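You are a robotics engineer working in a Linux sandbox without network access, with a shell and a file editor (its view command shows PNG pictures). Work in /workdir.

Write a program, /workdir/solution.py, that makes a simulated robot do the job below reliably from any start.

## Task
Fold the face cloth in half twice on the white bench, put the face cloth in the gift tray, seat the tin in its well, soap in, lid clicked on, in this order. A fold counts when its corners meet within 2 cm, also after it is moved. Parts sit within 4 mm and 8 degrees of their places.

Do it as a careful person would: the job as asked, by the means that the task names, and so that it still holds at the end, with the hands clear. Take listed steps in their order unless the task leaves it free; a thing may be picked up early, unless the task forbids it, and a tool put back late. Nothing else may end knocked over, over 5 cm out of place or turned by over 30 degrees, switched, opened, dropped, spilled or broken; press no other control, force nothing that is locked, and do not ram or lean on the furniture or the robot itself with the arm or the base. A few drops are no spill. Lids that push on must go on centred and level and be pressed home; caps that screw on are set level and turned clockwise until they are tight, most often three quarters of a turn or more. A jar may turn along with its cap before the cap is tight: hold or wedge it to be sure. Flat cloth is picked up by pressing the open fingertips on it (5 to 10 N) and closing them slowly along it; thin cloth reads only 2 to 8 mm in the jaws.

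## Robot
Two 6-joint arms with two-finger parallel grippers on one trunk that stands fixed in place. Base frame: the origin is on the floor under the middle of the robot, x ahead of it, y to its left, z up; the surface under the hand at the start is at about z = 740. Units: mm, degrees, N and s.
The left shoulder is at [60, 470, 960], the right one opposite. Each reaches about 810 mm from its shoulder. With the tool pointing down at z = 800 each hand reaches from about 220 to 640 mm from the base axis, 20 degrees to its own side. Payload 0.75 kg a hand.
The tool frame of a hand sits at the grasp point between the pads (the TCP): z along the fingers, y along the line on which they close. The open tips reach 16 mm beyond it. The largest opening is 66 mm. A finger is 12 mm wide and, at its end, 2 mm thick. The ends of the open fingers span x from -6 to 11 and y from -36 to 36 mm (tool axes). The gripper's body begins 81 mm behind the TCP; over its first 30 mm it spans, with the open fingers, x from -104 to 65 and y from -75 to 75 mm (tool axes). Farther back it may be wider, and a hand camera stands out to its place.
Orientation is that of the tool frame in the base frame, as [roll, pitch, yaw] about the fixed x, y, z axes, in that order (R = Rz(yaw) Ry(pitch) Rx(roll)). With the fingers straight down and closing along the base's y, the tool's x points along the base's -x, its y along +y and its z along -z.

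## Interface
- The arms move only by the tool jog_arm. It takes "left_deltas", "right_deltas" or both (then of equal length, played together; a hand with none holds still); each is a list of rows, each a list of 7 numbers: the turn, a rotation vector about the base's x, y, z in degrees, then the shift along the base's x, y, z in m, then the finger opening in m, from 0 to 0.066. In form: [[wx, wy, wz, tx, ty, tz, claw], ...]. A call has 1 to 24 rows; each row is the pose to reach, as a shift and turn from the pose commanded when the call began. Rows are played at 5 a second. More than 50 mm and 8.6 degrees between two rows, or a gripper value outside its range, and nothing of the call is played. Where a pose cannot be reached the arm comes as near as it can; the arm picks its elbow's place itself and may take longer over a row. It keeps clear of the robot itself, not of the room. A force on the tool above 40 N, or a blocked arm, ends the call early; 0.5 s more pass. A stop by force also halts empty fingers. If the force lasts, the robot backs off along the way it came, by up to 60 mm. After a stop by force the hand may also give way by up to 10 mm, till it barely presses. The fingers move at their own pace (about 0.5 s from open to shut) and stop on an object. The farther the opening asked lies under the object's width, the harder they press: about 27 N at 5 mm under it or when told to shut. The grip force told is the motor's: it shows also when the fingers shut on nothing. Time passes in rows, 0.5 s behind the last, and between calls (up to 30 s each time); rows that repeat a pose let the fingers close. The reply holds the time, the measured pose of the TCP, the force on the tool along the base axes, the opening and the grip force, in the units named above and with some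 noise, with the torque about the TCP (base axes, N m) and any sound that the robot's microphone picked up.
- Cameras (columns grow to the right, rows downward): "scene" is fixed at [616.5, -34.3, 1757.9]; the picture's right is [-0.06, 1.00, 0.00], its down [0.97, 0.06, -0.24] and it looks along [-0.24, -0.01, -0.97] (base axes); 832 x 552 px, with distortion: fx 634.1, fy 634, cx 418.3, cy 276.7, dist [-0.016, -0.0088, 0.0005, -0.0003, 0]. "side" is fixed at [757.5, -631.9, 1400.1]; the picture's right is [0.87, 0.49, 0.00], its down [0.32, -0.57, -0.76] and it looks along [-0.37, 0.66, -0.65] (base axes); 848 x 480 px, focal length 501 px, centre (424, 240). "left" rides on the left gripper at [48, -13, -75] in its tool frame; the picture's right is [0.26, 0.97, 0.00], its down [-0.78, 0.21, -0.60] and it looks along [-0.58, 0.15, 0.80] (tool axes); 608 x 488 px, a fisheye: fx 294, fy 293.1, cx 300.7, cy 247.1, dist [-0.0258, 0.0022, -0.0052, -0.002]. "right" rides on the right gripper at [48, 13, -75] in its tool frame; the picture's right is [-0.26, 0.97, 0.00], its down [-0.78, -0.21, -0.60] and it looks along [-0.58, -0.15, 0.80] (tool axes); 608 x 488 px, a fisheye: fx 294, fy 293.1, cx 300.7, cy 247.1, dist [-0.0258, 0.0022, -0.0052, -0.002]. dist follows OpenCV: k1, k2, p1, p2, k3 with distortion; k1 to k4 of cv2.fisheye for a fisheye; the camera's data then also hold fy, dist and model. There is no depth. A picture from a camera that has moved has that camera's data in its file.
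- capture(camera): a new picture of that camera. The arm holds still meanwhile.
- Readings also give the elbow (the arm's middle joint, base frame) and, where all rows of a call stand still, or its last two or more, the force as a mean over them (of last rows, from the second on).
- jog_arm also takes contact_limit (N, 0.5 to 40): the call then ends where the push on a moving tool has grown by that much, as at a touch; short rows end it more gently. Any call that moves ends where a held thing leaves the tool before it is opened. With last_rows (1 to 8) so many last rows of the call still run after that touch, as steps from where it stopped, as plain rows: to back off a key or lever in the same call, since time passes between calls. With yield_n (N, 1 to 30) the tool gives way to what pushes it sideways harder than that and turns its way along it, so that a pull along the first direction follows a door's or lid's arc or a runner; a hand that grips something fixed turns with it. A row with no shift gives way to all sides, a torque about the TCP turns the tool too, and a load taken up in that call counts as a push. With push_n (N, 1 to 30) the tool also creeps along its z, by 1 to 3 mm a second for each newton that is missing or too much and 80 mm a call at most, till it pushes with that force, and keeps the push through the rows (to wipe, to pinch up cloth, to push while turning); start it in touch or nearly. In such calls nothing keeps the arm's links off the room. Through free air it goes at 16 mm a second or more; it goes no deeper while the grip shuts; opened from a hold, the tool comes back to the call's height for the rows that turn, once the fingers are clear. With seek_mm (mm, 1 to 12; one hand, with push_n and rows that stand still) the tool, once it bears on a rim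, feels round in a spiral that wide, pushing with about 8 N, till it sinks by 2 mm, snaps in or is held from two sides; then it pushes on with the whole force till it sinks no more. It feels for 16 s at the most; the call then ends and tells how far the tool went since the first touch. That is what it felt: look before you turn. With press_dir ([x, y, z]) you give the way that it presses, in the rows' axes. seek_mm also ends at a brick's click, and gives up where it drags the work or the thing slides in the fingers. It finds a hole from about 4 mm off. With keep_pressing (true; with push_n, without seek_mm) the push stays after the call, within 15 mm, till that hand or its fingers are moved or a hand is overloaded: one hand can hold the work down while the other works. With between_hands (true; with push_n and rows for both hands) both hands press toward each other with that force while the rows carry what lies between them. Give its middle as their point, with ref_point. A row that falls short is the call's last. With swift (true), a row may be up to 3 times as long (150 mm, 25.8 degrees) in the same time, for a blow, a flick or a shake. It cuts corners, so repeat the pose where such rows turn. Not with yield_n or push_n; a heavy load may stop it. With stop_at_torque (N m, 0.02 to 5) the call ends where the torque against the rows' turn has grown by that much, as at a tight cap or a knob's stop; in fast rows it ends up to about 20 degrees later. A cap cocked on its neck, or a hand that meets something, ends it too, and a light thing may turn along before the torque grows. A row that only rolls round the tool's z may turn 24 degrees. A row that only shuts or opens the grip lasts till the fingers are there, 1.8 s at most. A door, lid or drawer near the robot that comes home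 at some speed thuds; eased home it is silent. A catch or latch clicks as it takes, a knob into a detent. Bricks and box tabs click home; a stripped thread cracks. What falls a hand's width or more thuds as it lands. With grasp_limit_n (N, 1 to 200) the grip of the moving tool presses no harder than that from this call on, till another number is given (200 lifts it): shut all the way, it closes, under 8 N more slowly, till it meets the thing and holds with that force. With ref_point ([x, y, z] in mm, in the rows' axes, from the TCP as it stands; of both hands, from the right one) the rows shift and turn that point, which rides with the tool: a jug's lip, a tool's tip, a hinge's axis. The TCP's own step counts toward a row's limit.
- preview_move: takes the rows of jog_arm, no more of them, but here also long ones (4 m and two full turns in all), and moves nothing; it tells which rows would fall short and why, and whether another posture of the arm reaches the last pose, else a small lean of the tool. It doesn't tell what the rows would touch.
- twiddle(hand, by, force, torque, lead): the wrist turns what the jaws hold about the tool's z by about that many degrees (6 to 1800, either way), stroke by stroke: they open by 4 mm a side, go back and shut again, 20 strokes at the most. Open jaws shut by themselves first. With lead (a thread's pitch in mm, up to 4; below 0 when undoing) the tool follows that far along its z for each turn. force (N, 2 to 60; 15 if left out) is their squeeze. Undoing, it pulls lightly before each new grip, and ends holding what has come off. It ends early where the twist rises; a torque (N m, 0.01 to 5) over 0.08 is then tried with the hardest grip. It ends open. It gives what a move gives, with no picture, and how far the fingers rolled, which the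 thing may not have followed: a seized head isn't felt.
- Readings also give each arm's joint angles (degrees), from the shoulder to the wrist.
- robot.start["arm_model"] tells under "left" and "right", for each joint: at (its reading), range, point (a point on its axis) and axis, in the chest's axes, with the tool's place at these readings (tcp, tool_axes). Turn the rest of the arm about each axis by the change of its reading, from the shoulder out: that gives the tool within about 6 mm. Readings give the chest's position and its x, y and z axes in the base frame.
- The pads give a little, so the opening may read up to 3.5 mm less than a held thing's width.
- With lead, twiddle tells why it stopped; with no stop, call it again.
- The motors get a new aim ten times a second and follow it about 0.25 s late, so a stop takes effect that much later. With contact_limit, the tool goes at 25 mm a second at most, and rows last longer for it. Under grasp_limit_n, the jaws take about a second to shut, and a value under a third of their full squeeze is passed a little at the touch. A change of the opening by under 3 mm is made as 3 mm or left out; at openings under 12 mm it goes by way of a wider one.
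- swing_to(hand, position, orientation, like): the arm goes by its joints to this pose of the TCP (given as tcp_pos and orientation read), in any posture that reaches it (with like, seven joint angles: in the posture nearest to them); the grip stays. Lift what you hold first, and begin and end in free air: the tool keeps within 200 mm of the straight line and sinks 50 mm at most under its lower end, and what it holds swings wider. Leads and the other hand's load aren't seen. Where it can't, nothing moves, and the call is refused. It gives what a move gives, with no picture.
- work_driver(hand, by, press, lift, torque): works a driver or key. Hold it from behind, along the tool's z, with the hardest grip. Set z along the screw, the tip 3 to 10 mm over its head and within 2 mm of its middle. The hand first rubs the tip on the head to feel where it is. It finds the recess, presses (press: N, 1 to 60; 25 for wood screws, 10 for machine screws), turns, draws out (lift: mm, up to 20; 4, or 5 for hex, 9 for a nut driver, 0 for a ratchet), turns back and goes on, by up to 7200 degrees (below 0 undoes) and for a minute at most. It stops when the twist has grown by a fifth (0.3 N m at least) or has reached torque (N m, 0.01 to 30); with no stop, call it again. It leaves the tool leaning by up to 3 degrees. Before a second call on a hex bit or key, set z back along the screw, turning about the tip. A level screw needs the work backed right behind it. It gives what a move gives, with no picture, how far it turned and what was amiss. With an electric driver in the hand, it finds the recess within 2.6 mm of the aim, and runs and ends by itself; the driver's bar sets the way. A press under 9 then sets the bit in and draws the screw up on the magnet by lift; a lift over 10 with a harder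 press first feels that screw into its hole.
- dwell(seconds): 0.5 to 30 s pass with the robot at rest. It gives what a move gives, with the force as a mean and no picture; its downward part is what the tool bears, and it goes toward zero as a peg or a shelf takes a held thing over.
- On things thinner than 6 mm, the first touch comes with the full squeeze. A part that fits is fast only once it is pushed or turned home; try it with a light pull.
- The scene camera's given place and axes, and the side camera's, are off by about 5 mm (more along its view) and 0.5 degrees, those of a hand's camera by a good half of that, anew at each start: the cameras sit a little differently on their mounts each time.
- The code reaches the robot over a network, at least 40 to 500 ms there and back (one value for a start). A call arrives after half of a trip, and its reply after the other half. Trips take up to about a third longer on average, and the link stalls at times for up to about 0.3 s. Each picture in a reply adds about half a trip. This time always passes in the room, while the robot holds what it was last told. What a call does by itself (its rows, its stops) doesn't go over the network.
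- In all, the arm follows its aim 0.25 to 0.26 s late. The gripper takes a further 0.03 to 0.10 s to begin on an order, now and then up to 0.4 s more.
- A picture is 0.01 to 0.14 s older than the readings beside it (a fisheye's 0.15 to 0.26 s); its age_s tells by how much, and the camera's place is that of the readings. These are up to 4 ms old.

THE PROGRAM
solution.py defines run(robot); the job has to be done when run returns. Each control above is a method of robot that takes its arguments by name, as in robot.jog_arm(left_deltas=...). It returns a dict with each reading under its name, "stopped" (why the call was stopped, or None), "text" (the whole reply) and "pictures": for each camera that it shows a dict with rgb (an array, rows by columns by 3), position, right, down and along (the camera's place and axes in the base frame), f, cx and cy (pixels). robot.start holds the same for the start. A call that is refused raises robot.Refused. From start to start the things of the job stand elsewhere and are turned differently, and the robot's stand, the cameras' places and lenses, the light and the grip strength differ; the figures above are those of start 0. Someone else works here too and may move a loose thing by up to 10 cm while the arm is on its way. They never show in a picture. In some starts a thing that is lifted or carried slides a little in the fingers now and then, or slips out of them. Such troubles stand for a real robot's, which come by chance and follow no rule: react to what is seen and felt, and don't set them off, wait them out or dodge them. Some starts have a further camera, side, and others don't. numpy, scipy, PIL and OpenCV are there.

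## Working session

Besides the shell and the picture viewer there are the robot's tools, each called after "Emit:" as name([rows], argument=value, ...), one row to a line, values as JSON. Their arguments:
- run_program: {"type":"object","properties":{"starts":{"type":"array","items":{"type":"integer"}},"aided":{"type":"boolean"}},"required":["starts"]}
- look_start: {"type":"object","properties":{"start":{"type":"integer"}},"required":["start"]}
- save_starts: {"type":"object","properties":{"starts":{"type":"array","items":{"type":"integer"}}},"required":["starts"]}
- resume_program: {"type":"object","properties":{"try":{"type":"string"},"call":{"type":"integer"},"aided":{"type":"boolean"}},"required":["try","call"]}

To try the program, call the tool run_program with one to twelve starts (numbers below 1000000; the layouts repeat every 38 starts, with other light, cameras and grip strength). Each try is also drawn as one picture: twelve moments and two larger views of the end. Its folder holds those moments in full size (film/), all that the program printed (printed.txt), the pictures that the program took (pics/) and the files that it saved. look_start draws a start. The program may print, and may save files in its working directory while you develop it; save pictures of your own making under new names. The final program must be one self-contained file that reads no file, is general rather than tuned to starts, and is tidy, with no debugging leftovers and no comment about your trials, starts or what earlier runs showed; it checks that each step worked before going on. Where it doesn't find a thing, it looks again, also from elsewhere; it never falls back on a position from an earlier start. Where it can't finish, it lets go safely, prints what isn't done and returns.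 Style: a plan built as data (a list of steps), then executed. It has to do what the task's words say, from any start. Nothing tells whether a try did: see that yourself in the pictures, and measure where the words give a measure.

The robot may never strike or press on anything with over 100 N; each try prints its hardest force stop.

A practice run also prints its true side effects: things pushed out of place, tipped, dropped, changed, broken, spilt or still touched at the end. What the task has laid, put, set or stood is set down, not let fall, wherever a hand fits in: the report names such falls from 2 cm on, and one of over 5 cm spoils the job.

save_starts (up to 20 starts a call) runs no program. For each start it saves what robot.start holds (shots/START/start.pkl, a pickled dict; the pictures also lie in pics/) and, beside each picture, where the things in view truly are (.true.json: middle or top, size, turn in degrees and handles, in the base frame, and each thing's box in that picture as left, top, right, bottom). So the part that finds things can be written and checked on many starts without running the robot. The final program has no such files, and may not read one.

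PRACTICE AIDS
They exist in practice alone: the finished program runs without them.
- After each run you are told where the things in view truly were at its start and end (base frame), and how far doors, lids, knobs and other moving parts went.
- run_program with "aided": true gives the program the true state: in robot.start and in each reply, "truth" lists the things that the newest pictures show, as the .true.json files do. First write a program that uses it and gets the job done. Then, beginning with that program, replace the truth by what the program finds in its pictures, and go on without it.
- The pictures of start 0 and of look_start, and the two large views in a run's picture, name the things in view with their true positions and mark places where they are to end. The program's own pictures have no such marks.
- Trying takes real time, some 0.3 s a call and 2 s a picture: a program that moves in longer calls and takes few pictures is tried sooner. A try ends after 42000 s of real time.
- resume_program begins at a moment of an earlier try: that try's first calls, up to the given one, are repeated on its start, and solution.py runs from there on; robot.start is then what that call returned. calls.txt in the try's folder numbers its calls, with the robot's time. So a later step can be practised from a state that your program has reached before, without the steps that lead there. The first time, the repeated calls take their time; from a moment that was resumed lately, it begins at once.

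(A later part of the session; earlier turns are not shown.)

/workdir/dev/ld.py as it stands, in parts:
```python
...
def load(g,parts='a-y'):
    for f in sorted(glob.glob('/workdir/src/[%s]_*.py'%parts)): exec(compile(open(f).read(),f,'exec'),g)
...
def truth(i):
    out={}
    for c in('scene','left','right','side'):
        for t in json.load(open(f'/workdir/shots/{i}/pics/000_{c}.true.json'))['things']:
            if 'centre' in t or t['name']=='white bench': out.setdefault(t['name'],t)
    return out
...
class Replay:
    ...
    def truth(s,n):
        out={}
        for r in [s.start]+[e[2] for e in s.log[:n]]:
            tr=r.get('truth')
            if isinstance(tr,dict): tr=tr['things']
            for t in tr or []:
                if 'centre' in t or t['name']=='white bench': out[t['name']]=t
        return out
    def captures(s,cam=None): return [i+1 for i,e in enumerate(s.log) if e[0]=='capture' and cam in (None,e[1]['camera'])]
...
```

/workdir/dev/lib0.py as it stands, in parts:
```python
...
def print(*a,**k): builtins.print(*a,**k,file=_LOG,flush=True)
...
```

```bash
cd /workdir && cat runs/034_start122/printed.txt; grep -n -A200 '## carried' runs/034_start122/out.txt | cut -c1-220 | head -120
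```

```text
f10 c19 set the lid on the tin: the lid could not be centred
set the lid on the tin: not achieved in this attempt
set the lid on the tin: the lid could not be centred
set the lid on the tin: not achieved in this attempt
set the lid on the tin: the lid could not be centred
set the lid on the tin: not achieved in this attempt
set the lid on the tin: the lid could not be centred
set the lid on the tin: not achieved in this attempt
set the lid on the tin: the lid could not be centred
set the lid on the tin: not achieved in this attempt
FAILED set the lid on the tin
e20 105:## carried [[633.0, 315.0, 752.0], [632.0, 312.0, 758.0], [639.0, 300.0, 765.0], [621.0, 308.0, 748.0]]
106-77 jog_arm t 166.6  l n11 [346.2 477.9 989.7] F[ 5.8 -0.9  1.3] w65.8 
107-78 capture scene
108-size [159.781982421875, 151.90780639648438] 0.9141046445331346
109-in tray [82.  89.3]
110-79 capture scene
111-spot [318. 108. 771.]
112-spot [466. 576. 771.]
113-80 jog_arm t 172.0  l n10 [460.6 576.4 858.5] F[-5.4 -2.7  1.5] w65.8 
114-81 capture left
115-## spot tin true [285.9 290.2 756. ] tilt 12 in tray [-131.8 -268.9   30. ] tips-top [175.5 285.8  74.1] nofit
116-spot [284. 292. 771.]
117-82 jog_arm t 177.0  l n14 [284.4 298.3 862.7] F[-4.5  2.1  0.6] w65.8 
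118-83 capture left
119-## spot tin true [285.9 290.2 756. ] tilt 12 in tray [-131.8 -268.9   30. ] tips-top [-2.1  6.5 77.9] fit-true [-0.3 -1.3 -1.7] tilt 12.3 sup 0.64 seen 1.00
120-84 jog_arm t 180.1  l n4 [281.4 290.8 835.9] F[0.1 0.6 3.8] w65.8 
121-85 jog_arm t 182.8  l n9 [278.2 288.8 792.1] F[ 0.9 -0.1  2.8] w65.8 
122-86 capture left
123-## hover tin true [285.9 290.2 756. ] tilt 12 in tray [-131.8 -268.9   30. ] tips-top [-5.5 -2.3  7. ] fit-true [-0.4 -1.  -0.1] tilt 11.9 sup 0.67 seen 1.00
124-87 jog_arm t 185.4  l n5 [283.  289.2 772.7] F[-4.   2.1  2.4] w65.8 
125-88 jog_arm t 187.7 {'grasp_limit_n': 14.0} l n2 [284.6 288.7 772.3] F[-2.1  0.1  3.2] w50.6 
126-## gripped tin true [287.9 287.2 756. ] tilt 12 in tray [-128.5 -267.3   30. ] tips-top [ -0.8   0.7 -12.5] fit-true [-2.4  2.  -0.1] tilt 11.9 sup 1.00 seen 1.00
127-89 jog_arm t 189.4  l n4 [286.2 288.2 816.2] F[-1.   0.5 -4.9] w50.6 
128-90 jog_arm t 195.1  l n24 [579.6  86.1 802.4] F[-10.7   7.6   1.6] w50.6 
129-91 capture left
130-## held tin true [579.9  87.2 786. ] tilt 3 in tray [105.6  -1.9  60. ] tips-top [  0.6   0.1 -11.9] fit-true [1.7 0.1 1.4] tilt 2.7 sup 0.79 seen 0.74
131-92 jog_arm t 198.7  l n9 [579.9  80.6 782.5] F[-1.4  2.9  2. ] w50.6 
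132-93 jog_arm t 201.6  l n10 [580.6  81.5 791.8] F[ 1.3 -0.8  2.5] w50.6 
133-94 jog_arm t 204.6  l n10 [579.8  80.9 789.9] F[ 1.5 -0.1  2.8] w50.6 
134-95 capture left
135-## held tin true [580.9  81.2 773. ] tilt 0 in tray [112.7  -0.7  47. ] tips-top [  0.4   0.4 -11.6] fit-true [1.5 0.4 1.7] tilt 0.2 sup 0.82 seen 0.74
136-miss [-0.5 -0.2  4.1] 0.22247715141762672 tray 0.9456521739130435 [-0.8  0.3 -0.1]
137-96 jog_arm t 207.9  l n8 [580.1  80.  775.4] F[ 2.7 -3.4  4.6] w50.6 
138-short 1.0592617588366693
139-97 jog_arm t 209.4  l n3 [579.9  81.2 773.9] F[ 4.2 -3.   4.3] w58.4 
140-## opened tin true [580.9  80.2 759. ] tilt 0 in tray [113.7  -0.9  33. ] tips-top [  0.5   1.5 -13.2] nofit
141-98 jog_arm t 211.1  l n4 [580.4  80.7 791.3] F[ 1.9 -1.2 -4.3] w58.7 
142-99 jog_arm t 212.8  l n4 [586.   78.2 841.1] F[-10.3   7.7  -0.1] w65.5 
143-100 capture left
144-rim 0.8555555555555555 [ 0.5 -0.9  0.3] 0.33148140326710945
145-101 jog_arm t 217.0  l n13 [346.8 475.4 988. ] F[ 5.9 -0.5  1.3] w65.5 
146-102 capture scene
147-spot [354. 192. 767.]
148-103 jog_arm t 222.9  l n19 [350.8 195.1 854.1] F[-4.9  3.9  2.7] w65.5 
149-104 capture left
150-## spot soap true [350.9 196.2 758. ] tilt 0 in tray [ -25.7 -215.5   30. ] tips-top [-0.6 -2.5 69.7] fit-true [0.7 0.5 2.1] tilt 0.0 sup 0.90 seen 1.00
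151-105 jog_arm t 225.0  l n1 [351.  198.1 838.6] F[1.3 0.  1.6] w65.5 
152-106 jog_arm t 227.7  l n9 [349.9 198.4 794.7] F[ 0.8 -0.6  2.8] w65.5 
153-107 jog_arm t 230.4  l n9 [351.2 198.  795.3] F[ 0.5 -1.4  3.1] w65.5 
154-108 capture left
155-## hover soap true [350.9 196.2 758. ] tilt 0 in tray [ -25.7 -215.5   30. ] tips-top [ 0.5  0.2 10.8] fit-true [0.8 0.7 1.5] tilt 0.0 sup 0.97 seen 1.00
156-109 jog_arm t 232.9  l n5 [351.2 198.3 773.1] F[ 0.5 -1.   2.9] w65.5 
157-110 jog_arm t 235.0 {'grasp_limit_n': 20.0} l n2 [351.3 198.7 772.7] F[ 0.5 -1.4  3.6] w41.9 
158-## gripped soap true [350.9 196.2 758. ] tilt 0 in tray [ -25.7 -215.5   30. ] tips-top [  0.4   1.1 -11.7] fit-true [0.8 0.7 1.5] tilt 0.0 sup 1.00 seen 1.00
159-111 jog_arm t 236.5  l n3 [353.  197.5 810.2] F[-0.9 -0.3 -5.2] w41.9 
160-112 jog_arm t 241.2  l n19 [579.6  81.8 814.1] F[-12.1   8.7   1.2] w41.9 
161-113 capture left
162-## held soap true [580.9  83.2 799. ] tilt 2 in tray [110.8   1.4  71. ] tips-top [  0.2   0.3 -11. ] fit-true [1.  0.3 1.2] tilt 2.2 sup 0.86 seen 0.74
163-114 jog_arm t 244.7  l n9 [578.1  79.7 795.2] F[-5.6  3.8  1.5] w41.9 
164-115 jog_arm t 247.7  l n10 [581.1  80.2 808.6] F[1.  0.  1.8] w41.9 
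165-116 jog_arm t 250.6  l n10 [579.4  80.5 804.5] F[ 2.9 -0.6  2. ] w41.9 
166-117 capture left
167-## held soap true [580.9  81.2 789. ] tilt 0 in tray [112.7   1.2  61. ] tips-top [  0.1   0.2 -11. ] fit-true [0.8 0.2 1.2] tilt 0.1 sup 0.93 seen 0.74
168-miss [-0.4  0.   3.8] 0.055111262643945884 tray 0.9217391304347826 [-0.6  0.9 -0. ]
169-118 jog_arm t 253.6  l n7 [579.2  80.3 792.2] F[ 0.3 -0.5  2.6] w41.9 
170-short 0.6710343966851724 8.780125494875051
171-119 jog_arm t 255.3  l n3 [579.   80.8 791.5] F[-8.8  7.   3.1] w50.8 
172-## opened soap true [580.9  83.2 760. ] tilt 0 in tray [110.8   1.4  32. ] tips-top [-0.5 -1.8  5.4] nofit
173-120 jog_arm t 257.1  l n4 [579.1  80.6 806. ] F[ 1.1 -0.5 -3.2] w50.8 
174-121 jog_arm t 258.7  l n3 [584.8  77.9 846.7] F[-12.9   9.4   0.7] w66.0 
175-122 capture left
176-rim 0.8166666666666667 [ 0.9  0.7 -0. ] 0.4337255127331988
177-123 jog_arm t 262.9  l n13 [345.  475.4 986.3] F[ 5.2 -1.   0.4] w66.0 
178-124 capture scene
179-spot [314. 112. 756.]
180-125 jog_arm t 269.0  l n20 [312.7 116.6 846.4] F[-5.2  4.3  1.2] w66.0 
181-126 capture left
182-## spot lid true [316.9 110.2 752. ] tilt 0 in tray [  56.3 -258.3   18.5] tips-top [-5.   4.8 73.6] fit-true [ 0.6 -1.5 -0.9] tilt 0.5 sup 0.81 seen 1.00
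183-127 jog_arm t 271.1  l n1 [316.7 110.5 828.8] F[-3.1  3.3  2. ] w66.0 
184-128 jog_arm t 273.9  l n9 [317.4 111.2 780.5] F[ 1.2 -1.   2.4] w66.0 
185-129 capture left
186-## hover lid true [316.9 110.2 752. ] tilt 0 in tray [  56.3 -258.3   18.5] tips-top [ 0.7 -0.9  7.5] fit-true [ 0.7 -0.5  0.9] tilt 0.6 sup 0.66 seen 1.00
187-130 jog_arm t 276.4  l n4 [318.  110.7 763.9] F[-4.2  4.7  3.1] w66.0 
188-131 jog_arm t 278.1 {'grasp_limit_n': 18.0} l n2 [317.9 110.1 764. ] F[-5.   4.9  2.9] w55.9 
189-## gripped lid true [317.9 109.2 753. ] tilt 0 in tray [  57.4 -257.4   19.5] tips-top [-0.3 -0.2 -9.7] fit-true [-0.3  0.5 -0.1] tilt 0.6 sup 1.00 seen 1.00
190-132 jog_arm t 279.6  l n3 [317.4 110.5 801.3] F[-0.8  0.2 -4.9] w55.9 
191-133 jog_arm t 284.8  l n21 [578.2  81.2 808.5] F[-12.    7.8   2. ] w55.9 
192-134 capture left
193-## held lid true [577.9  83.2 796. ] tilt 2 in tray [110.4  -1.6  62.5] tips-top [ 1.6 -0.6 -8.4] fit-true [1.1 0.3 2.2] tilt 2.2 sup 0.72 seen 0.88
194-135 jog_arm t 288.3  l n9 [583.   80.7 791.4] F[-0.4  1.1  4.9] w55.9 
195-136 jog_arm t 291.2  l n10 [580.1  80.4 792.8] F[ 2.4 -1.1  2.2] w55.9 
196-137 jog_arm t 294.2  l n10 [579.9  81.4 794.7] F[-1.4  0.8  2.6] w55.9 
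197-138 jog_arm t 297.1  l n10 [582.5  80.8 797.3] F[-0.3  0.3  2.2] w55.9 
198-139 capture left
199-## held lid true [581.9  82.2 785. ] tilt 2 in tray [111.9   2.3  51.5] tips-top [ 2.1 -0.7 -8.7] fit-true [1.6 0.4 1.9] tilt 2.6 sup 0.73 seen 0.88
200-miss [ 0.9 -0.3  5.9] 2.6170441255897914 tray 0.941747572815534 [-1.  -0.5 -0.1]
201-140 jog_arm t 300.8  l n10 [580.6  81.9 796.3] F[ 2.7 -1.1  1.8] w55.9 
202-141 capture left
203-## held lid true [580.9  83.2 784. ] tilt 0 in tray [110.8   1.4  50.5] tips-top [ 2.1 -0.8 -8.7] fit-true [1.3 0.4 1.9] tilt 0.2 sup 0.75 seen 0.88
204-miss [-0.1  0.6  4.9] 0.23436083142428366 tray 0.7961165048543689 [-1.1 -0.2  0.2]
205-142 jog_arm t 303.8  l n6 [580.9  80.8 789.8] F[-2.2  1.4  4.6] w55.9 
206-short 3.8930481265870185
207-143 jog_arm t 304.9  l n1 [579.9  81.1 794.3] F[-1.5  0.8 -3.3] w55.9 
208-144 jog_arm t 308.6  l n14 [583.7  79.8 821.9] F[-11.    7.9   0.7] w55.9 
209-145 capture left
210-## held lid true [584.9  80.2 810. ] tilt 4 in tray [114.2   5.1  76.5] tips-top [ 1.5 -0.4 -8.6] fit-true [0.9 0.8 1.9] tilt 4.4 sup 0.71 seen 0.88
211-146 jog_arm t 312.3  l n10 [579.4  81.5 800.2] F[ 1.7 -0.7  2.3] w55.9 
212-147 jog_arm t 315.3  l n10 [578.4  81.9 794.8] F[ 2.4 -1.   2.6] w55.9 
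213-148 capture left
214-## held lid true [579.9  82.2 783. ] tilt 0 in tray [111.6   0.3  49.5] tips-top [ 2.4 -0.7 -9. ] fit-true [1.4 0.7 1.5] tilt 0.3 sup 0.79 seen 0.88
215-miss [0.1 0.  4. ] 0.2703449901541896 tray 0.7428571428571429 [ 0.7 -0.2  0.4]
216-149 jog_arm t 318.0  l n5 [578.9  81.4 789. ] F[ 0.8 -0.7  3.7] w55.7 
217-short 3.631456369532998
218-150 jog_arm t 319.1  l n1 [577.4  81.9 790.1] F[ 0.8  1.  -4.9] w55.7 
219-151 jog_arm t 322.9  l n14 [582.1  81.4 823.3] F[-9.4  6.9  1.3] w55.7 
220-152 capture left
221-## held lid true [584.9  81.2 811. ] tilt 6 in tray [106.6  91.7  77.5] tips-top [ 1.6 -0.4 -8.2] fit-true [0.9 0.8 2.3] tilt 5.7 sup 0.73 seen 0.88
222-153 jog_arm t 326.1  l n7 [427.3  85.5 805.9] F[ 6.1 -6.6 -5.1] w55.7 
223-154 capture scene
224-155 jog_arm t 328.9  l n6 [491.8  85.9 818.2] F[-6.2  5.3  1.3] w55.7 
```

```bash
cd /workdir && sed -n 225,300p runs/034_start122/out.txt | cut -c1-200; ls runs/034_start122 runs/034_start122/film
```

```text
156 capture left
## held lid true [492.9  86.2 806. ] tilt 1 in tray [112.9  -0.2  72.5] tips-top [ 1.4 -0.7 -8.8] fit-true [1.  0.5 1.9] tilt 0.3 sup 0.79 seen 0.88
157 jog_arm t 332.1  l n7 [344.8 124.  807.1] F[ 2.9 -5.6 -3.8] w55.7 
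158 capture scene
159 jog_arm t 335.6  l n9 [491.6  85.1 813. ] F[-6.4  5.2  1.1] w55.7 
160 capture left
## held lid true [492.9  85.2 801. ] tilt 1 in tray [113.9  -0.1  67.5] tips-top [ 1.3 -0.4 -8.9] fit-true [0.8 0.9 1.9] tilt 0.1 sup 0.72 seen 0.87
161 jog_arm t 337.6  l n2 [491.9  84.9 813.2] F[-5.9  4.7  1.3] w55.7 
162 jog_arm t 342.2  l n18 [318.7 111.5 768.8] F[0.8 0.3 2.4] w55.7 
163 jog_arm t 343.9  l n3 [318.2 111.2 767.8] F[-1.2  0.8  1.4] w65.5 
164 jog_arm t 349.2  l n22 [343.3 473.7 973.8] F[-5.8  0.4 -2. ] w65.5 
165 jog_arm t 351.2  r n3 [ 346.7 -483.6  987.1] F[ 1.8 -0.3  0.2] w54.1 
166 jog_arm t 355.1  l n15 [494.8  89.6 827.4] F[-7.2  7.2  0.8] w65.5 
167 capture left
## seated lid true [318.9 108.2 752. ] tilt 0 in tray [ 112.2 -175.6   18.5] tips-top [176.3 -17.5  54.2] nofit
168 jog_arm t 359.2  l n12 [342.7 476.4 974.3] F[ 5.9 -0.9  0.4] w65.5 
169 capture scene
spot [316. 112. 756.]
170 jog_arm t 364.5  l n17 [314.6 115.6 842.9] F[-4.6  4.4  1.5] w65.5 
171 capture left
## spot lid true [318.9 108.2 752. ] tilt 0 in tray [ 112.2 -175.6   18.5] tips-top [-4.   8.1 69.7] fit-true [ 0.8 -0.2 -0.1] tilt 0.3 sup 0.85 seen 1.00
172 jog_arm t 366.4  l n1 [319.  108.3 828.4] F[-3.9  4.2  1.5] w65.5 
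173 jog_arm t 369.1  l n9 [319.  107.4 783. ] F[ 1.  -0.7  3.8] w65.5 
174 capture left
## hover lid true [318.9 108.2 752. ] tilt 0 in tray [ 112.2 -175.6   18.5] tips-top [ 0.6 -0.3  9.5] fit-true [0.7 0.4 1.4] tilt 0.8 sup 0.79 seen 1.00
175 jog_arm t 371.6  l n4 [318.9 107.3 765. ] F[-4.4  4.5  1.9] w65.5 
176 jog_arm t 373.3 {'grasp_limit_n': 18.0} l n2 [319.  106.7 764.5] F[-2.9  4.3  2.3] w56.1 
## gripped lid true [318.9 108.2 753. ] tilt 0 in tray [ 112.2 -175.6   19.5] tips-top [ 0.4 -0.6 -9.6] fit-true [0.7 0.4 0.4] tilt 0.8 sup 1.00 seen 1.00
177 jog_arm t 374.8  l n3 [318.6 106.  801.8] F[-1.3  0.2 -5.1] w56.1 
178 jog_arm t 379.1  l n17 [496.3  82.7 813.5] F[-7.9  7.4  1.8] w56.1 
179 capture left
## held lid true [495.9  85.2 801. ] tilt 2 in tray [113.5   2.9  67.5] tips-top [ 1.1 -0.4 -8.7] fit-true [0.6 0.7 1.8] tilt 1.9 sup 0.76 seen 0.89
180 jog_arm t 382.2  l n7 [347.7 121.7 804.7] F[ 4.6 -5.5 -3.3] w56.1 
181 capture scene
182 jog_arm t 385.7  l n9 [493.5  83.5 809.8] F[-6.9  5.8  0. ] w56.1 
183 capture left
## held lid true [491.9  85.2 798. ] tilt 1 in tray [114.   -1.1  64.5] tips-top [ 1.4 -0.4 -9.1] fit-true [1.  0.8 1.3] tilt 0.4 sup 0.82 seen 0.89
184 jog_arm t 388.9  l n7 [346.7 123.2 803. ] F[ 5.1 -5.4 -3.2] w56.1 
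185 capture scene
186 jog_arm t 392.3  l n9 [493.5  84.4 811.8] F[-8.4  5.9  1.9] w56.1 
187 capture left
## held lid true [491.9  86.2 800. ] tilt 1 in tray [113.   -1.2  66.5] tips-top [ 1.7 -0.5 -9.1] fit-true [1.4 0.6 1.4] tilt 0.7 sup 0.77 seen 0.89
188 jog_arm t 394.4  l n2 [493.8  84.3 811.9] F[-7.6  5.6  1.3] w56.1 
189 jog_arm t 398.7  l n17 [319.2 108.6 769.4] F[ 0.5 -1.5  2.4] w56.1 
190 jog_arm t 400.4  l n3 [319.  108.9 768.7] F[0.3 1.7 2.3] w66.0 
191 jog_arm t 405.1  l n19 [342.5 473.9 971.5] F[-6.2  0.  -2.6] w66.0 
192 jog_arm t 406.9  r n3 [ 345.9 -483.5  986.8] F[ 0.   0.  -0.1] w66.0 
193 jog_arm t 410.8  l n15 [492.9  91.1 829.6] F[-7.3  6.4  1.7] w66.0 
194 capture left
## seated lid true [318.9 111.2 752. ] tilt 0 in tray [ 109.3 -176.    18.5] tips-top [174.1 -19.1  56.5] nofit
195 jog_arm t 415.0  l n13 [343.5 474.9 978.5] F[6.2 0.1 0.3] w66.0 
196 capture scene
spot [318. 114. 756.]
197 jog_arm t 420.5  l n17 [316.6 116.8 844.2] F[-4.9  5.3  1.1] w66.0 
198 capture left
## spot lid true [318.9 111.2 752. ] tilt 0 in tray [ 109.3 -176.    18.5] tips-top [-2.3  6.  70.9] fit-true [ 1.4 -0.7 -0.5] tilt 0.6 sup 0.90 seen 1.00
199 jog_arm t 422.6  l n1 [320.1 111.  830.1] F[-3.7  5.8  0.6] w66.0 
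200 jog_arm t 425.3  l n9 [319.8 111.6 781.1] F[ 1.1 -0.8  2.9] w66.0 
201 capture left
## hover lid true [318.9 111.2 752. ] tilt 0 in tray [ 109.3 -176.    18.5] tips-top [1.4 0.5 7.7] fit-true [1.3 0.1 1.2] tilt 0.7 sup 0.80 seen 1.00
202 jog_arm t 427.8  l n4 [319.8 109.7 765.1] F[-3.7  6.1  1.8] w66.0 
203 jog_arm t 429.5 {'grasp_limit_n': 18.0} l n2 [320.7 108.5 765.3] F[-2.2  1.7  3.3] w55.9 
## gripped lid true [320.9 111.2 753. ] tilt 0 in tray [ 109.  -174.    19.5] tips-top [ 0.2 -1.9 -8.8] fit-true [-0.7  0.1  0.2] tilt 0.7 sup 1.00 seen 1.00
204 jog_arm t 431.0  l n3 [319.1 108.1 803.4] F[ 0.1  0.5 -4.9] w55.9 
205 jog_arm t 435.3  l n17 [496.4  84.2 812.2] F[-8.3  6.1  0.6] w55.9 
206 capture left
## held lid true [494.9  87.2 799. ] tilt 1 in tray [111.6   1.6  65.5] tips-top [ 2.2 -0.9 -7.9] fit-true [0.8 0.9 1.8] tilt 1.6 sup 0.80 seen 0.89
207 jog_arm t 438.4  l n7 [349.2 121.1 804.6] F[ 4.7 -5.5 -3.9] w55.9 
208 capture scene
209 jog_arm t 441.9  l n9 [494.5  83.3 811.9] F[-7.8  6.8  1.3] w55.9 
210 capture left
## held lid true [491.9  86.2 799. ] tilt 1 in tray [113.   -1.2  65.5] tips-top [ 2.8 -1.5 -8. ] fit-true [1.4 0.4 1.6] tilt 0.5 sup 0.80 seen 0.89
211 jog_arm t 445.1  l n7 [346.5 122.6 807. ] F[ 5.7 -5.6 -3.9] w55.9 
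212 capture scene
213 jog_arm t 448.6  l n9 [495.   81.7 813.5] F[-8.1  6.3  1.7] w55.9 
214 capture left
runs/034_start122:
calls.txt
film
film.png
log.pkl
out.txt
pics
printed.txt
solution.py

runs/034_start122/film:
00_0s.png
01_32s.png
02_75s.png
03_115s.png
04_163s.png
05_230s.png
06_312s.png
07_379s.png
08_415s.png
09_471s.png
10_506s.png
11_596s.png
```

```bash
cd /workdir && cat runs/034_start124/printed.txt; grep -n -A200 '## gripped lid' runs/034_start124/out.txt | cut -c1-200 | head -110
```

```text
f22 c32 set the lid on the tin: the lid does not go over the rim
set the lid on the tin: not achieved in this attempt
set the lid on the tin: the lid was not found
set the lid on the tin: not achieved in this attempt
set the lid on the tin: the lid was not found
set the lid on the tin: not achieved in this attempt
set the lid on the tin: the lid was not found
set the lid on the tin: not achieved in this attempt
set the lid on the tin: the lid was not found
set the lid on the tin: not achieved in this attempt
FAILED set the lid on the tin
e32 196:## gripped lid true [339.5 115.3 753. ] tilt 0 in tray [  88.  -228.    19.5] tips-top [-1.2 -3.6 -8.3] fit-true [-0.7 -1.6  0.2] tilt 0.2 sup 1.00 seen 1.00
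197-140 jog_arm t 301.6  l n3 [342.6 107.  804.7] F[-0.8  0.2 -4.7] w55.7 
198-141 jog_arm t 306.6  l n20 [572.5  83.5 816.6] F[-10.8   8.7   1.3] w55.7 
199-142 capture left
200-## held lid true [566.5  90.3 800. ] tilt 2 in tray [113.   -1.   66.5] tips-top [ 2.4 -1.2 -7.6] fit-true [0.8 0.8 1.5] tilt 2.7 sup 0.89 seen 0.89
201-143 jog_arm t 310.3  l n9 [575.4  84.6 796.1] F[-6.2  5.9  5.6] w55.7 
202-144 jog_arm t 313.3  l n10 [570.6  84.9 796.5] F[-5.3  5.6  2.6] w55.7 
203-145 jog_arm t 316.2  l n10 [574.5  83.5 801.5] F[0.3 0.3 2. ] w55.7 
204-146 jog_arm t 319.3  l n10 [572.7  84.9 800.2] F[-3.   3.1  2.4] w55.7 
205-147 capture left
206-## held lid true [566.5  91.3 783. ] tilt 0 in tray [112.   -1.   49.5] tips-top [ 2.8 -1.9 -7.7] fit-true [1.2 0.2 1.4] tilt 0.3 sup 0.91 seen 0.89
207-miss [-1.   1.   3.9] 0.3451151912080051 tray 0.9166666666666666 [-0.7  0.8 -0.1]
208-148 jog_arm t 323.2  l n10 [575.1  83.4 802.4] F[ 2.1 -1.   2.3] w55.7 
209-149 jog_arm t 326.3  l n10 [572.5  83.8 802. ] F[1.  0.9 2.8] w55.7 
210-150 jog_arm t 329.2  l n10 [574.3  83.2 801.5] F[1.9 0.1 2.5] w55.7 
211-151 jog_arm t 332.2  l n10 [572.   83.6 800.6] F[0.2 0.  2.6] w55.7 
212-152 capture left
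213-## held lid true [566.5  90.3 784. ] tilt 0 in tray [113.   -1.   50.5] tips-top [ 1.9 -2.2 -8.3] fit-true [ 0.3 -0.1  0.7] tilt 0.3 sup 0.93 seen 0.89
214-miss [-1.9 -0.4  4.2] 0.28399205063400335 tray 0.8962264150943396 [-1.1  0.7 -0.2]
215-153 jog_arm t 336.2  l n10 [573.7  85.4 800.5] F[-0.2  1.3  1.7] w55.7 
216-154 jog_arm t 339.1  l n10 [575.6  84.6 801.9] F[ 0.5 -0.2  2. ] w55.7 
217-155 jog_arm t 342.1  l n10 [572.4  82.4 800.1] F[ 2.9 -1.4  2.1] w55.7 
218-156 jog_arm t 345.1  l n10 [573.6  84.6 800.2] F[-1.5  2.   2.1] w55.7 
219-157 capture left
220-## held lid true [567.5  90.3 783. ] tilt 0 in tray [113.    0.   49.5] tips-top [ 2.7 -1.3 -7.4] fit-true [1.2 0.9 1.6] tilt 0.1 sup 0.91 seen 0.89
221-miss [-0.   0.6  4.1] 0.08267127330858223 tray 0.8584905660377359 [-0.8  0.8 -0.1]
222-158 jog_arm t 348.1  l n6 [574.2  83.7 793.8] F[-8.2  7.4  1.8] w55.7 
223-short 2.6604091632437985
224-159 jog_arm t 349.5  l n2 [574.   83.6 801. ] F[ 1.9 -0.5 -4.6] w55.7 
225-160 jog_arm t 353.2  l n14 [574.   82.  829.1] F[-11.3   7.4   1.2] w55.7 
226-161 capture left
227-## held lid true [568.5  88.3 812. ] tilt 1 in tray [115.    1.   78.5] tips-top [ 2.7 -2.  -7.7] fit-true [1.  0.1 1.3] tilt 1.1 sup 0.90 seen 0.89
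228-162 jog_arm t 357.0  l n9 [573.8  84.3 801.3] F[-3.5  4.   2.8] w55.7 
229-163 capture left
230-## held lid true [567.5  90.3 784. ] tilt 0 in tray [113.    0.   50.5] tips-top [ 2.6 -1.4 -7.4] fit-true [1.1 0.7 1.6] tilt 0.0 sup 0.94 seen 0.89
231-miss [-0.6  0.7  5.2] 0.04871164118087993 tray 0.8773584905660378 [-1.4  1.1  0. ]
232-164 jog_arm t 360.1  l n6 [576.   82.1 796.2] F[-10.5   9.2   4.4] w55.7 
233-short 5.120202258382733
234-165 jog_arm t 361.3  l n1 [579.8  79.7 808.3] F[-3.3  2.8 -2.3] w55.7 
235-166 jog_arm t 365.3  l n15 [575.6  84.2 827.2] F[-11.7   8.6   0.8] w55.7 
236-167 capture left
237-## held lid true [569.5  90.3 810. ] tilt 0 in tray [113.    2.   76.5] tips-top [ 2.7 -1.6 -7.5] fit-true [1.1 0.6 1.6] tilt 0.2 sup 0.89 seen 0.89
238-168 jog_arm t 368.9  l n9 [574.9  83.2 802.3] F[-3.9  3.6  1.3] w55.7 
239-169 jog_arm t 372.0  l n10 [574.4  83.4 802.5] F[-1.   1.7  2.8] w55.7 
240-170 jog_arm t 374.9  l n10 [574.1  84.3 800.5] F[-0.3  1.   1.6] w55.7 
241-171 capture left
242-## held lid true [568.5  90.3 782. ] tilt 3 in tray [113.    1.   48.5] tips-top [ 2.3 -1.4 -6.2] fit-true [0.7 0.7 1.1] tilt 2.6 sup 0.86 seen 0.91
243-miss [0.3 0.2 2.7] 2.61548783180152 tray 0.8691588785046729 [-1.3  0.8  0. ]
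244-172 jog_arm t 378.9  l n10 [572.8  85.7 799. ] F[-11.3   9.    1.4] w55.7 
245-173 jog_arm t 381.8  l n10 [577.1  80.7 807.1] F[ 1.6 -0.5  1.4] w55.7 
246-174 jog_arm t 384.9  l n10 [572.   86.1 799.8] F[-4.8  3.9  1.7] w55.7 
247-175 jog_arm t 387.8  l n10 [575.8  82.4 803.8] F[ 2.8 -1.9  2.2] w55.7 
248-176 capture left
249-## held lid true [569.5  89.3 786. ] tilt 1 in tray [114.    2.   52.5] tips-top [ 2.4 -1.6 -6.6] fit-true [0.8 0.5 0.8] tilt 0.3 sup 0.86 seen 0.91
250-miss [ 1.2 -0.8  6.4] 0.2557144621530211 tray 0.9279279279279279 [-1.3  0.8 -0. ]
251-177 jog_arm t 391.7  l n10 [573.3  84.5 800.7] F[0.6 0.7 1.4] w55.7 
252-178 jog_arm t 394.6  l n10 [574.7  82.1 802. ] F[-3.9  4.6  1.3] w55.7 
253-179 jog_arm t 397.6  l n10 [573.3  83.6 802.3] F[-6.2  4.6  1.7] w55.7 
254-180 jog_arm t 400.5  l n10 [575.6  85.1 803.1] F[1.1 0.9 2.3] w55.7 
255-181 capture left
256-## held lid true [569.5  92.3 785. ] tilt 1 in tray [111.    2.   51.5] tips-top [ 2.2 -1.9 -6.5] fit-true [0.6 0.2 0.8] tilt 0.5 sup 0.91 seen 0.91
257-miss [1.1 1.9 5.4] 0.45004832533624356 tray 0.8738738738738738 [-1.4  0.8 -0. ]
258-182 jog_arm t 403.8  l n7 [422.9 104.8 816.3] F[ 6.8 -6.4 -3.7] w55.7 
259-183 capture scene
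260-184 jog_arm t 407.4  l n9 [572.5  80.7 821.4] F[-11.9   8.2   0.6] w55.7 
261-185 capture left
262-## held lid true [566.5  87.3 803. ] tilt 2 in tray [116.   -1.   69.5] tips-top [ 2.6 -1.8 -6.4] fit-true [1.1 0.3 1.1] tilt 1.8 sup 0.92 seen 0.91
263-186 jog_arm t 411.2  l n9 [572.3  82.7 801.5] F[-0.8  1.4  1.8] w55.7 
264-187 jog_arm t 414.2  l n10 [571.8  85.7 798. ] F[-6.7  4.8  2.3] w55.7 
265-188 jog_arm t 417.2  l n10 [573.2  83.5 802.2] F[ 4.3 -2.2  1.1] w55.7 
266-189 capture left
267-## held lid true [566.5  90.3 784. ] tilt 0 in tray [113.   -1.   50.5] tips-top [ 2.5 -1.2 -6.4] fit-true [1.  0.8 1.2] tilt 0.1 sup 0.91 seen 0.91
268-miss [0.2 0.3 4.9] 0.06318853742531332 tray 0.8981481481481481 [0.3 0.5 0.1]
269-190 jog_arm t 420.2  l n6 [573.9  82.4 796.8] F[ 3.7 -2.4  4.3] w55.7 
270-short 4.700912742674973
271-191 jog_arm t 421.4  l n1 [575.1  81.2 811.8] F[-5.9  5.7 -0.5] w55.7 
272-192 jog_arm t 425.2  l n14 [574.9  80.4 822.3] F[-12.6  10.1   0.8] w55.4 
273-193 capture left
274-## held lid true [568.5  87.3 802. ] tilt 2 in tray [116.    1.   68.5] tips-top [ 2.5 -1.3 -4.1] fit-true [1.1 0.7 0.9] tilt 1.1 sup 0.88 seen 0.94
275-194 jog_arm t 428.9  l n9 [572.3  84.2 799.9] F[-4.4  2.7  1.3] w55.4 
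276-195 jog_arm t 431.9  l n10 [573.2  84.5 803.5] F[-5.9  4.8  1.8] w55.4 
277-196 jog_arm t 434.8  l n10 [573.4  84.5 805. ] F[0.  0.8 2.1] w55.4 
278-197 jog_arm t 437.9  l n10 [572.1  81.4 804.6] F[ 3.4 -2.1  2.6] w55.4 
279-198 capture left
280-## held lid true [565.5  89.3 784. ] tilt 0 in tray [114.   -2.   50.5] tips-top [ 2.3 -2.1 -3.6] fit-true [ 0.9 -0.2  1.4] tilt 0.2 sup 0.92 seen 0.94
281-miss [-0.9 -1.6  5.2] 0.15171276835352168 tray 0.8909090909090909 [0.5 0.5 0.2]
282-199 jog_arm t 441.7  l n10 [572.9  83.9 803.6] F[ 3.8 -1.   2.6] w55.4 
283-200 capture left
284-## held lid true [566.5  91.3 783. ] tilt 1 in tray [112.   -1.   49.5] tips-top [ 2.3 -1.9 -3.5] fit-true [0.9 0.  1.6] tilt 0.4 sup 0.91 seen 0.94
285-miss [0.1 0.6 4.4] 0.36583583318088014 tray 0.8715596330275229 [0.3 0.5 0.3]
286-201 jog_arm t 444.7  l n6 [574.9  81.9 798.3] F[-12.3   9.9   2. ] w55.2 
287-short 3.8642982884654202
288-202 jog_arm t 445.9  l n1 [577.   78.9 816. ] F[-7.5  5.4 -0.9] w55.2 
289-203 jog_arm t 449.9  l n15 [574.8  79.5 823. ] F[-12.9   9.2   0.9] w55.2 
290-204 capture left
291-## held lid true [567.5  87.3 800. ] tilt 10 in tray [116.    0.   66.5] tips-top [ 2.9 -1.8 -1.3] fit-true [1.  0.4 1.3] tilt 10.8 sup 0.90 seen 0.94
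292-205 jog_arm t 454.0  l n11 [570.5  88.6 803.6] F[-2.5  3.2  3.8] w55.2 
293-206 jog_arm t 457.0  l n10 [568.1  87.2 805.3] F[-2.4  3.5  2.3] w55.2 
294-207 jog_arm t 459.9  l n10 [571.8  85.9 808.5] F[-2.1  2.5  3.2] w55.2 
295-208 jog_arm t 462.9  l n10 [570.6  85.2 809.2] F[1.2 0.2 2.2] w55.2 
296-209 capture left
297-## held lid true [566.5  89.3 785. ] tilt 0 in tray [114.   -1.   51.5] tips-top [ 2.1 -0.9 -1.1] fit-true [0.9 0.8 1. ] tilt 0.1 sup 0.86 seen 0.94
298-miss [-0.1 -0.7  5.6] 0.09910252007314682 tray 0.8620689655172413 [-0.1  0.5 -0.2]
299-210 jog_arm t 465.9  l n6 [570.5  84.2 803.7] F[-6.5  4.   5.4] w55.2 
300-short 5.275309788133541
301-211 jog_arm t 467.4  l n2 [570.7  84.3 803.6] F[-5.8  3.6  5.5] w55.2 
302-212 jog_arm t 471.0  l n21 [454.2  97.8 809.5] F[-1.7  1.8  0.5] w15.0 stopped in row 9 (left hand): the held thing left the tool; the commanded pose is now the measured one
303-213 jog_arm t 472.7  l n3 [454.2  97.8 809.5] F[-1.2  1.7  0.4] w38.9 
304-214 jog_arm t 476.7  l n15 [352.5 472.  984.6] F[ 0.8 -0.4 -4.4] w38.9 
305-215 jog_arm t 478.5  r n3 [ 351.3 -482.9  987.5] F[2.4 0.6 0.9] w54.1 
```

```bash
cd /workdir && cat > dev/t80.py <<'EOF'
from ld import *
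load(globals())
R=Replay(sys.argv[1]); last=None
for n in R.captures():
    T=R.truth(n)
    row=tuple((k[:9],tuple(T[k]['centre']),T[k].get('tilt'),T[k].get('yaw') if k=='gift tray' else None) for k in ('gift tray','soap tin','round soap','soap tin lid') if k in T)
    if row!=last: print(n,R.log[n-1][1]['camera'][0],*['%s %s t%s %s|'%(a,list(b),c,d if d is not None else '') for a,b,c,d in row])
    last=row
EOF
python3 dev/t80.py 034_start122 | head -40; echo;  python3 dev/t80.py 034_start124 | tail -32
```

```text
2 s gift tray [569.0, 191.0, 754.0] t0 -83.0| soap tin [286.0, 289.0, 756.0] t12 | round soa [351.0, 195.0, 758.0] t0 | soap tin  [317.0, 109.0, 752.0] t0 |
91 l gift tray [569.0, 191.0, 754.0] t0 -83.0| soap tin [580.0, 86.0, 786.0] t3 | round soa [351.0, 195.0, 758.0] t0 | soap tin  [317.0, 109.0, 752.0] t0 |
95 l gift tray [568.0, 192.0, 754.0] t0 -83.0| soap tin [581.0, 80.0, 773.0] t0 | round soa [351.0, 195.0, 758.0] t0 | soap tin  [317.0, 109.0, 752.0] t0 |
100 l gift tray [568.0, 192.0, 754.0] t0 -84.0| soap tin [581.0, 80.0, 759.0] t0 | round soa [351.0, 195.0, 758.0] t0 | soap tin  [317.0, 109.0, 752.0] t0 |
113 l gift tray [568.0, 192.0, 754.0] t0 -84.0| soap tin [581.0, 80.0, 759.0] t0 | round soa [581.0, 82.0, 799.0] t2 | soap tin  [317.0, 109.0, 752.0] t0 |
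117 l gift tray [568.0, 192.0, 754.0] t0 -84.0| soap tin [580.0, 80.0, 759.0] t0 | round soa [581.0, 80.0, 789.0] t0 | soap tin  [317.0, 109.0, 752.0] t0 |
122 l gift tray [568.0, 192.0, 754.0] t0 -84.0| soap tin [581.0, 81.0, 759.0] t0 | round soa [581.0, 82.0, 760.0] t0 | soap tin  [317.0, 109.0, 752.0] t0 |
134 l gift tray [568.0, 192.0, 754.0] t0 -84.0| soap tin [581.0, 81.0, 759.0] t0 | round soa [581.0, 82.0, 760.0] t0 | soap tin  [578.0, 82.0, 796.0] t2 |
139 l gift tray [568.0, 192.0, 754.0] t0 -84.0| soap tin [580.0, 81.0, 759.0] t0 | round soa [580.0, 81.0, 760.0] t0 | soap tin  [582.0, 81.0, 785.0] t2 |
141 l gift tray [568.0, 192.0, 754.0] t0 -84.0| soap tin [580.0, 81.0, 759.0] t0 | round soa [580.0, 81.0, 760.0] t0 | soap tin  [581.0, 82.0, 784.0] t0 |
145 l gift tray [568.0, 192.0, 754.0] t0 -84.0| soap tin [580.0, 81.0, 759.0] t0 | round soa [579.0, 82.0, 760.0] t0 | soap tin  [585.0, 79.0, 810.0] t4 |
148 l gift tray [568.0, 192.0, 754.0] t0 -84.0| soap tin [580.0, 81.0, 759.0] t0 | round soa [579.0, 82.0, 760.0] t0 | soap tin  [580.0, 81.0, 783.0] t0 |
152 l gift tray [507.0, 197.0, 754.0] t0 -97.0| soap tin [515.0, 80.0, 769.0] t0 | round soa [516.0, 79.0, 770.0] t0 | soap tin  [585.0, 80.0, 811.0] t6 |
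154 s gift tray [507.0, 197.0, 754.0] t0 -97.0| soap tin [515.0, 80.0, 769.0] t0 | round soa [516.0, 79.0, 770.0] t0 | soap tin  [429.0, 84.0, 794.0] t0 |
156 l gift tray [507.0, 197.0, 754.0] t0 -97.0| soap tin [515.0, 80.0, 769.0] t0 | round soa [516.0, 79.0, 770.0] t0 | soap tin  [493.0, 85.0, 806.0] t1 |
158 s gift tray [507.0, 197.0, 754.0] t0 -97.0| soap tin [515.0, 80.0, 769.0] t0 | round soa [516.0, 79.0, 770.0] t0 | soap tin  [346.0, 122.0, 795.0] t1 |
160 l gift tray [507.0, 197.0, 754.0] t0 -97.0| soap tin [515.0, 80.0, 769.0] t0 | round soa [516.0, 79.0, 770.0] t0 | soap tin  [493.0, 84.0, 801.0] t1 |
167 l gift tray [507.0, 197.0, 754.0] t0 -97.0| soap tin [515.0, 80.0, 769.0] t0 | round soa [516.0, 79.0, 770.0] t0 | soap tin  [319.0, 107.0, 752.0] t0 |
179 l gift tray [507.0, 197.0, 754.0] t0 -97.0| soap tin [515.0, 80.0, 769.0] t0 | round soa [516.0, 79.0, 770.0] t0 | soap tin  [496.0, 84.0, 801.0] t2 |
181 s gift tray [507.0, 197.0, 754.0] t0 -97.0| soap tin [515.0, 80.0, 769.0] t0 | round soa [516.0, 79.0, 770.0] t0 | soap tin  [347.0, 122.0, 792.0] t1 |
183 l gift tray [507.0, 197.0, 754.0] t0 -97.0| soap tin [515.0, 80.0, 769.0] t0 | round soa [516.0, 79.0, 770.0] t0 | soap tin  [492.0, 84.0, 798.0] t1 |
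185 s gift tray [507.0, 197.0, 754.0] t0 -97.0| soap tin [514.0, 80.0, 769.0] t0 | round soa [516.0, 79.0, 770.0] t0 | soap tin  [346.0, 124.0, 791.0] t1 |
187 l gift tray [507.0, 197.0, 754.0] t0 -97.0| soap tin [514.0, 80.0, 769.0] t0 | round soa [516.0, 79.0, 770.0] t0 | soap tin  [492.0, 85.0, 800.0] t1 |
194 l gift tray [507.0, 197.0, 754.0] t0 -97.0| soap tin [514.0, 80.0, 769.0] t0 | round soa [516.0, 79.0, 770.0] t0 | soap tin  [319.0, 110.0, 752.0] t0 |
206 l gift tray [507.0, 197.0, 754.0] t0 -97.0| soap tin [514.0, 80.0, 769.0] t0 | round soa [516.0, 79.0, 770.0] t0 | soap tin  [495.0, 86.0, 799.0] t1 |
208 s gift tray [507.0, 197.0, 754.0] t0 -97.0| soap tin [514.0, 80.0, 769.0] t0 | round soa [516.0, 79.0, 770.0] t0 | soap tin  [348.0, 122.0, 792.0] t1 |
210 l gift tray [507.0, 197.0, 754.0] t0 -97.0| soap tin [514.0, 80.0, 769.0] t0 | round soa [516.0, 79.0, 770.0] t0 | soap tin  [492.0, 85.0, 799.0] t1 |
212 s gift tray [507.0, 197.0, 754.0] t0 -97.0| soap tin [514.0, 80.0, 769.0] t0 | round soa [516.0, 79.0, 770.0] t0 | soap tin  [345.0, 124.0, 794.0] t1 |
214 l gift tray [507.0, 197.0, 754.0] t0 -97.0| soap tin [514.0, 80.0, 769.0] t0 | round soa [516.0, 79.0, 770.0] t0 | soap tin  [493.0, 83.0, 801.0] t2 |
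221 l gift tray [507.0, 197.0, 754.0] t0 -97.0| soap tin [514.0, 80.0, 769.0] t0 | round soa [516.0, 79.0, 770.0] t0 | soap tin  [322.0, 114.0, 752.0] t0 |
234 l gift tray [507.0, 197.0, 754.0] t0 -97.0| soap tin [514.0, 80.0, 769.0] t0 | round soa [516.0, 79.0, 770.0] t0 | soap tin  [497.0, 86.0, 801.0] t1 |
236 s gift tray [507.0, 197.0, 754.0] t0 -97.0| soap tin [514.0, 80.0, 769.0] t0 | round soa [516.0, 79.0, 770.0] t0 | soap tin  [348.0, 123.0, 791.0] t1 |
238 l gift tray [507.0, 197.0, 754.0] t0 -97.0| soap tin [514.0, 80.0, 769.0] t0 | round soa [516.0, 79.0, 770.0] t0 | soap tin  [492.0, 84.0, 798.0] t1 |
240 s gift tray [507.0, 197.0, 754.0] t0 -97.0| soap tin [515.0, 80.0, 769.0] t0 | round soa [516.0, 79.0, 770.0] t0 | soap tin  [346.0, 123.0, 794.0] t0 |
242 l gift tray [507.0, 197.0, 754.0] t0 -97.0| soap tin [515.0, 80.0, 769.0] t0 | round soa [516.0, 79.0, 770.0] t0 | soap tin  [492.0, 84.0, 799.0] t1 |
249 l gift tray [507.0, 197.0, 754.0] t0 -97.0| soap tin [515.0, 80.0, 769.0] t0 | round soa [516.0, 79.0, 770.0] t0 | soap tin  [320.0, 116.0, 752.0] t0 |
262 l gift tray [507.0, 197.0, 754.0] t0 -97.0| soap tin [515.0, 80.0, 769.0] t0 | round soa [516.0, 79.0, 770.0] t0 | soap tin  [494.0, 89.0, 799.0] t2 |
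264 s gift tray [507.0, 197.0, 754.0] t0 -97.0| soap tin [515.0, 80.0, 769.0] t0 | round soa [516.0, 79.0, 770.0] t0 | soap tin  [347.0, 121.0, 791.0] t1 |
266 l gift tray [507.0, 197.0, 754.0] t0 -97.0| soap tin [515.0, 80.0, 769.0] t0 | round soa [516.0, 79.0, 770.0] t0 | soap tin  [492.0, 84.0, 798.0] t1 |
268 s gift tray [507.0, 197.0, 754.0] t0 -97.0| soap tin [515.0, 80.0, 769.0] t0 | round soa [516.0, 79.0, 770.0] t0 | soap tin  [344.0, 123.0, 792.0] t1 |

2 s gift tray [573.0, 202.0, 754.0] t0 -90.0| soap tin [324.0, 330.0, 760.0] t0 | round soa [366.0, 205.0, 758.0] t0 | soap tin  [343.0, 114.0, 752.0] t0 |
97 l gift tray [573.0, 202.0, 754.0] t0 -90.0| soap tin [569.0, 98.0, 788.0] t2 | round soa [366.0, 205.0, 758.0] t0 | soap tin  [343.0, 114.0, 752.0] t0 |
102 l gift tray [573.0, 203.0, 754.0] t0 -90.0| soap tin [570.0, 91.0, 774.0] t0 | round soa [366.0, 205.0, 758.0] t0 | soap tin  [343.0, 114.0, 752.0] t0 |
107 l gift tray [573.0, 202.0, 754.0] t0 -90.0| soap tin [573.0, 89.0, 759.0] t0 | round soa [366.0, 205.0, 758.0] t0 | soap tin  [343.0, 114.0, 752.0] t0 |
120 l gift tray [573.0, 202.0, 754.0] t0 -90.0| soap tin [573.0, 89.0, 759.0] t0 | round soa [570.0, 87.0, 798.0] t2 | soap tin  [343.0, 114.0, 752.0] t0 |
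125 l gift tray [573.0, 202.0, 754.0] t0 -90.0| soap tin [573.0, 89.0, 759.0] t0 | round soa [573.0, 89.0, 791.0] t0 | soap tin  [343.0, 114.0, 752.0] t0 |
130 l gift tray [573.0, 202.0, 754.0] t0 -90.0| soap tin [573.0, 89.0, 759.0] t0 | round soa [574.0, 88.0, 760.0] t0 | soap tin  [343.0, 114.0, 752.0] t0 |
142 l gift tray [573.0, 202.0, 754.0] t0 -90.0| soap tin [573.0, 89.0, 759.0] t0 | round soa [574.0, 88.0, 760.0] t0 | soap tin  [572.0, 89.0, 800.0] t2 |
147 l gift tray [573.0, 202.0, 754.0] t0 -90.0| soap tin [573.0, 89.0, 759.0] t0 | round soa [574.0, 88.0, 760.0] t0 | soap tin  [572.0, 90.0, 783.0] t0 |
152 l gift tray [573.0, 202.0, 754.0] t0 -90.0| soap tin [573.0, 89.0, 759.0] t0 | round soa [574.0, 88.0, 760.0] t0 | soap tin  [572.0, 89.0, 784.0] t0 |
157 l gift tray [573.0, 202.0, 754.0] t0 -90.0| soap tin [573.0, 89.0, 759.0] t0 | round soa [574.0, 88.0, 760.0] t0 | soap tin  [573.0, 89.0, 783.0] t0 |
161 l gift tray [573.0, 202.0, 754.0] t0 -90.0| soap tin [573.0, 89.0, 759.0] t0 | round soa [574.0, 88.0, 760.0] t0 | soap tin  [574.0, 87.0, 812.0] t1 |
163 l gift tray [573.0, 202.0, 754.0] t0 -90.0| soap tin [573.0, 89.0, 759.0] t0 | round soa [574.0, 88.0, 760.0] t0 | soap tin  [573.0, 89.0, 784.0] t0 |
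167 l gift tray [573.0, 202.0, 754.0] t0 -90.0| soap tin [573.0, 89.0, 759.0] t0 | round soa [574.0, 88.0, 760.0] t0 | soap tin  [575.0, 89.0, 810.0] t0 |
171 l gift tray [573.0, 202.0, 754.0] t0 -90.0| soap tin [573.0, 89.0, 759.0] t0 | round soa [574.0, 88.0, 760.0] t0 | soap tin  [574.0, 89.0, 782.0] t3 |
176 l gift tray [573.0, 202.0, 754.0] t0 -90.0| soap tin [573.0, 89.0, 759.0] t0 | round soa [574.0, 88.0, 760.0] t0 | soap tin  [575.0, 88.0, 786.0] t1 |
181 l gift tray [573.0, 202.0, 754.0] t0 -90.0| soap tin [573.0, 89.0, 759.0] t0 | round soa [574.0, 88.0, 760.0] t0 | soap tin  [575.0, 91.0, 785.0] t1 |
183 s gift tray [573.0, 202.0, 754.0] t0 -90.0| soap tin [572.0, 89.0, 759.0] t0 | round soa [572.0, 88.0, 760.0] t0 | soap tin  [423.0, 111.0, 798.0] t1 |
185 l gift tray [573.0, 202.0, 754.0] t0 -90.0| soap tin [572.0, 89.0, 759.0] t0 | round soa [572.0, 88.0, 760.0] t0 | soap tin  [572.0, 86.0, 803.0] t2 |
189 l gift tray [573.0, 202.0, 754.0] t0 -90.0| soap tin [572.0, 89.0, 759.0] t0 | round soa [572.0, 88.0, 760.0] t0 | soap tin  [572.0, 89.0, 784.0] t0 |
193 l gift tray [573.0, 202.0, 754.0] t0 -90.0| soap tin [572.0, 89.0, 759.0] t0 | round soa [572.0, 88.0, 760.0] t0 | soap tin  [574.0, 86.0, 802.0] t2 |
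198 l gift tray [573.0, 202.0, 754.0] t0 -90.0| soap tin [572.0, 89.0, 759.0] t0 | round soa [572.0, 88.0, 760.0] t0 | soap tin  [571.0, 88.0, 784.0] t0 |
200 l gift tray [573.0, 202.0, 754.0] t0 -90.0| soap tin [572.0, 89.0, 759.0] t0 | round soa [572.0, 88.0, 760.0] t0 | soap tin  [572.0, 90.0, 783.0] t1 |
204 l gift tray [573.0, 202.0, 754.0] t0 -90.0| soap tin [572.0, 89.0, 759.0] t0 | round soa [572.0, 88.0, 760.0] t0 | soap tin  [573.0, 86.0, 800.0] t10 |
209 l gift tray [573.0, 202.0, 754.0] t0 -90.0| soap tin [572.0, 89.0, 759.0] t0 | round soa [572.0, 88.0, 760.0] t0 | soap tin  [572.0, 88.0, 785.0] t0 |
217 l gift tray [573.0, 202.0, 754.0] t0 -90.0| soap tin [572.0, 89.0, 759.0] t0 | round soa [573.0, 88.0, 760.0] t0 | soap tin  [572.0, 87.0, 779.0] t0 |
```

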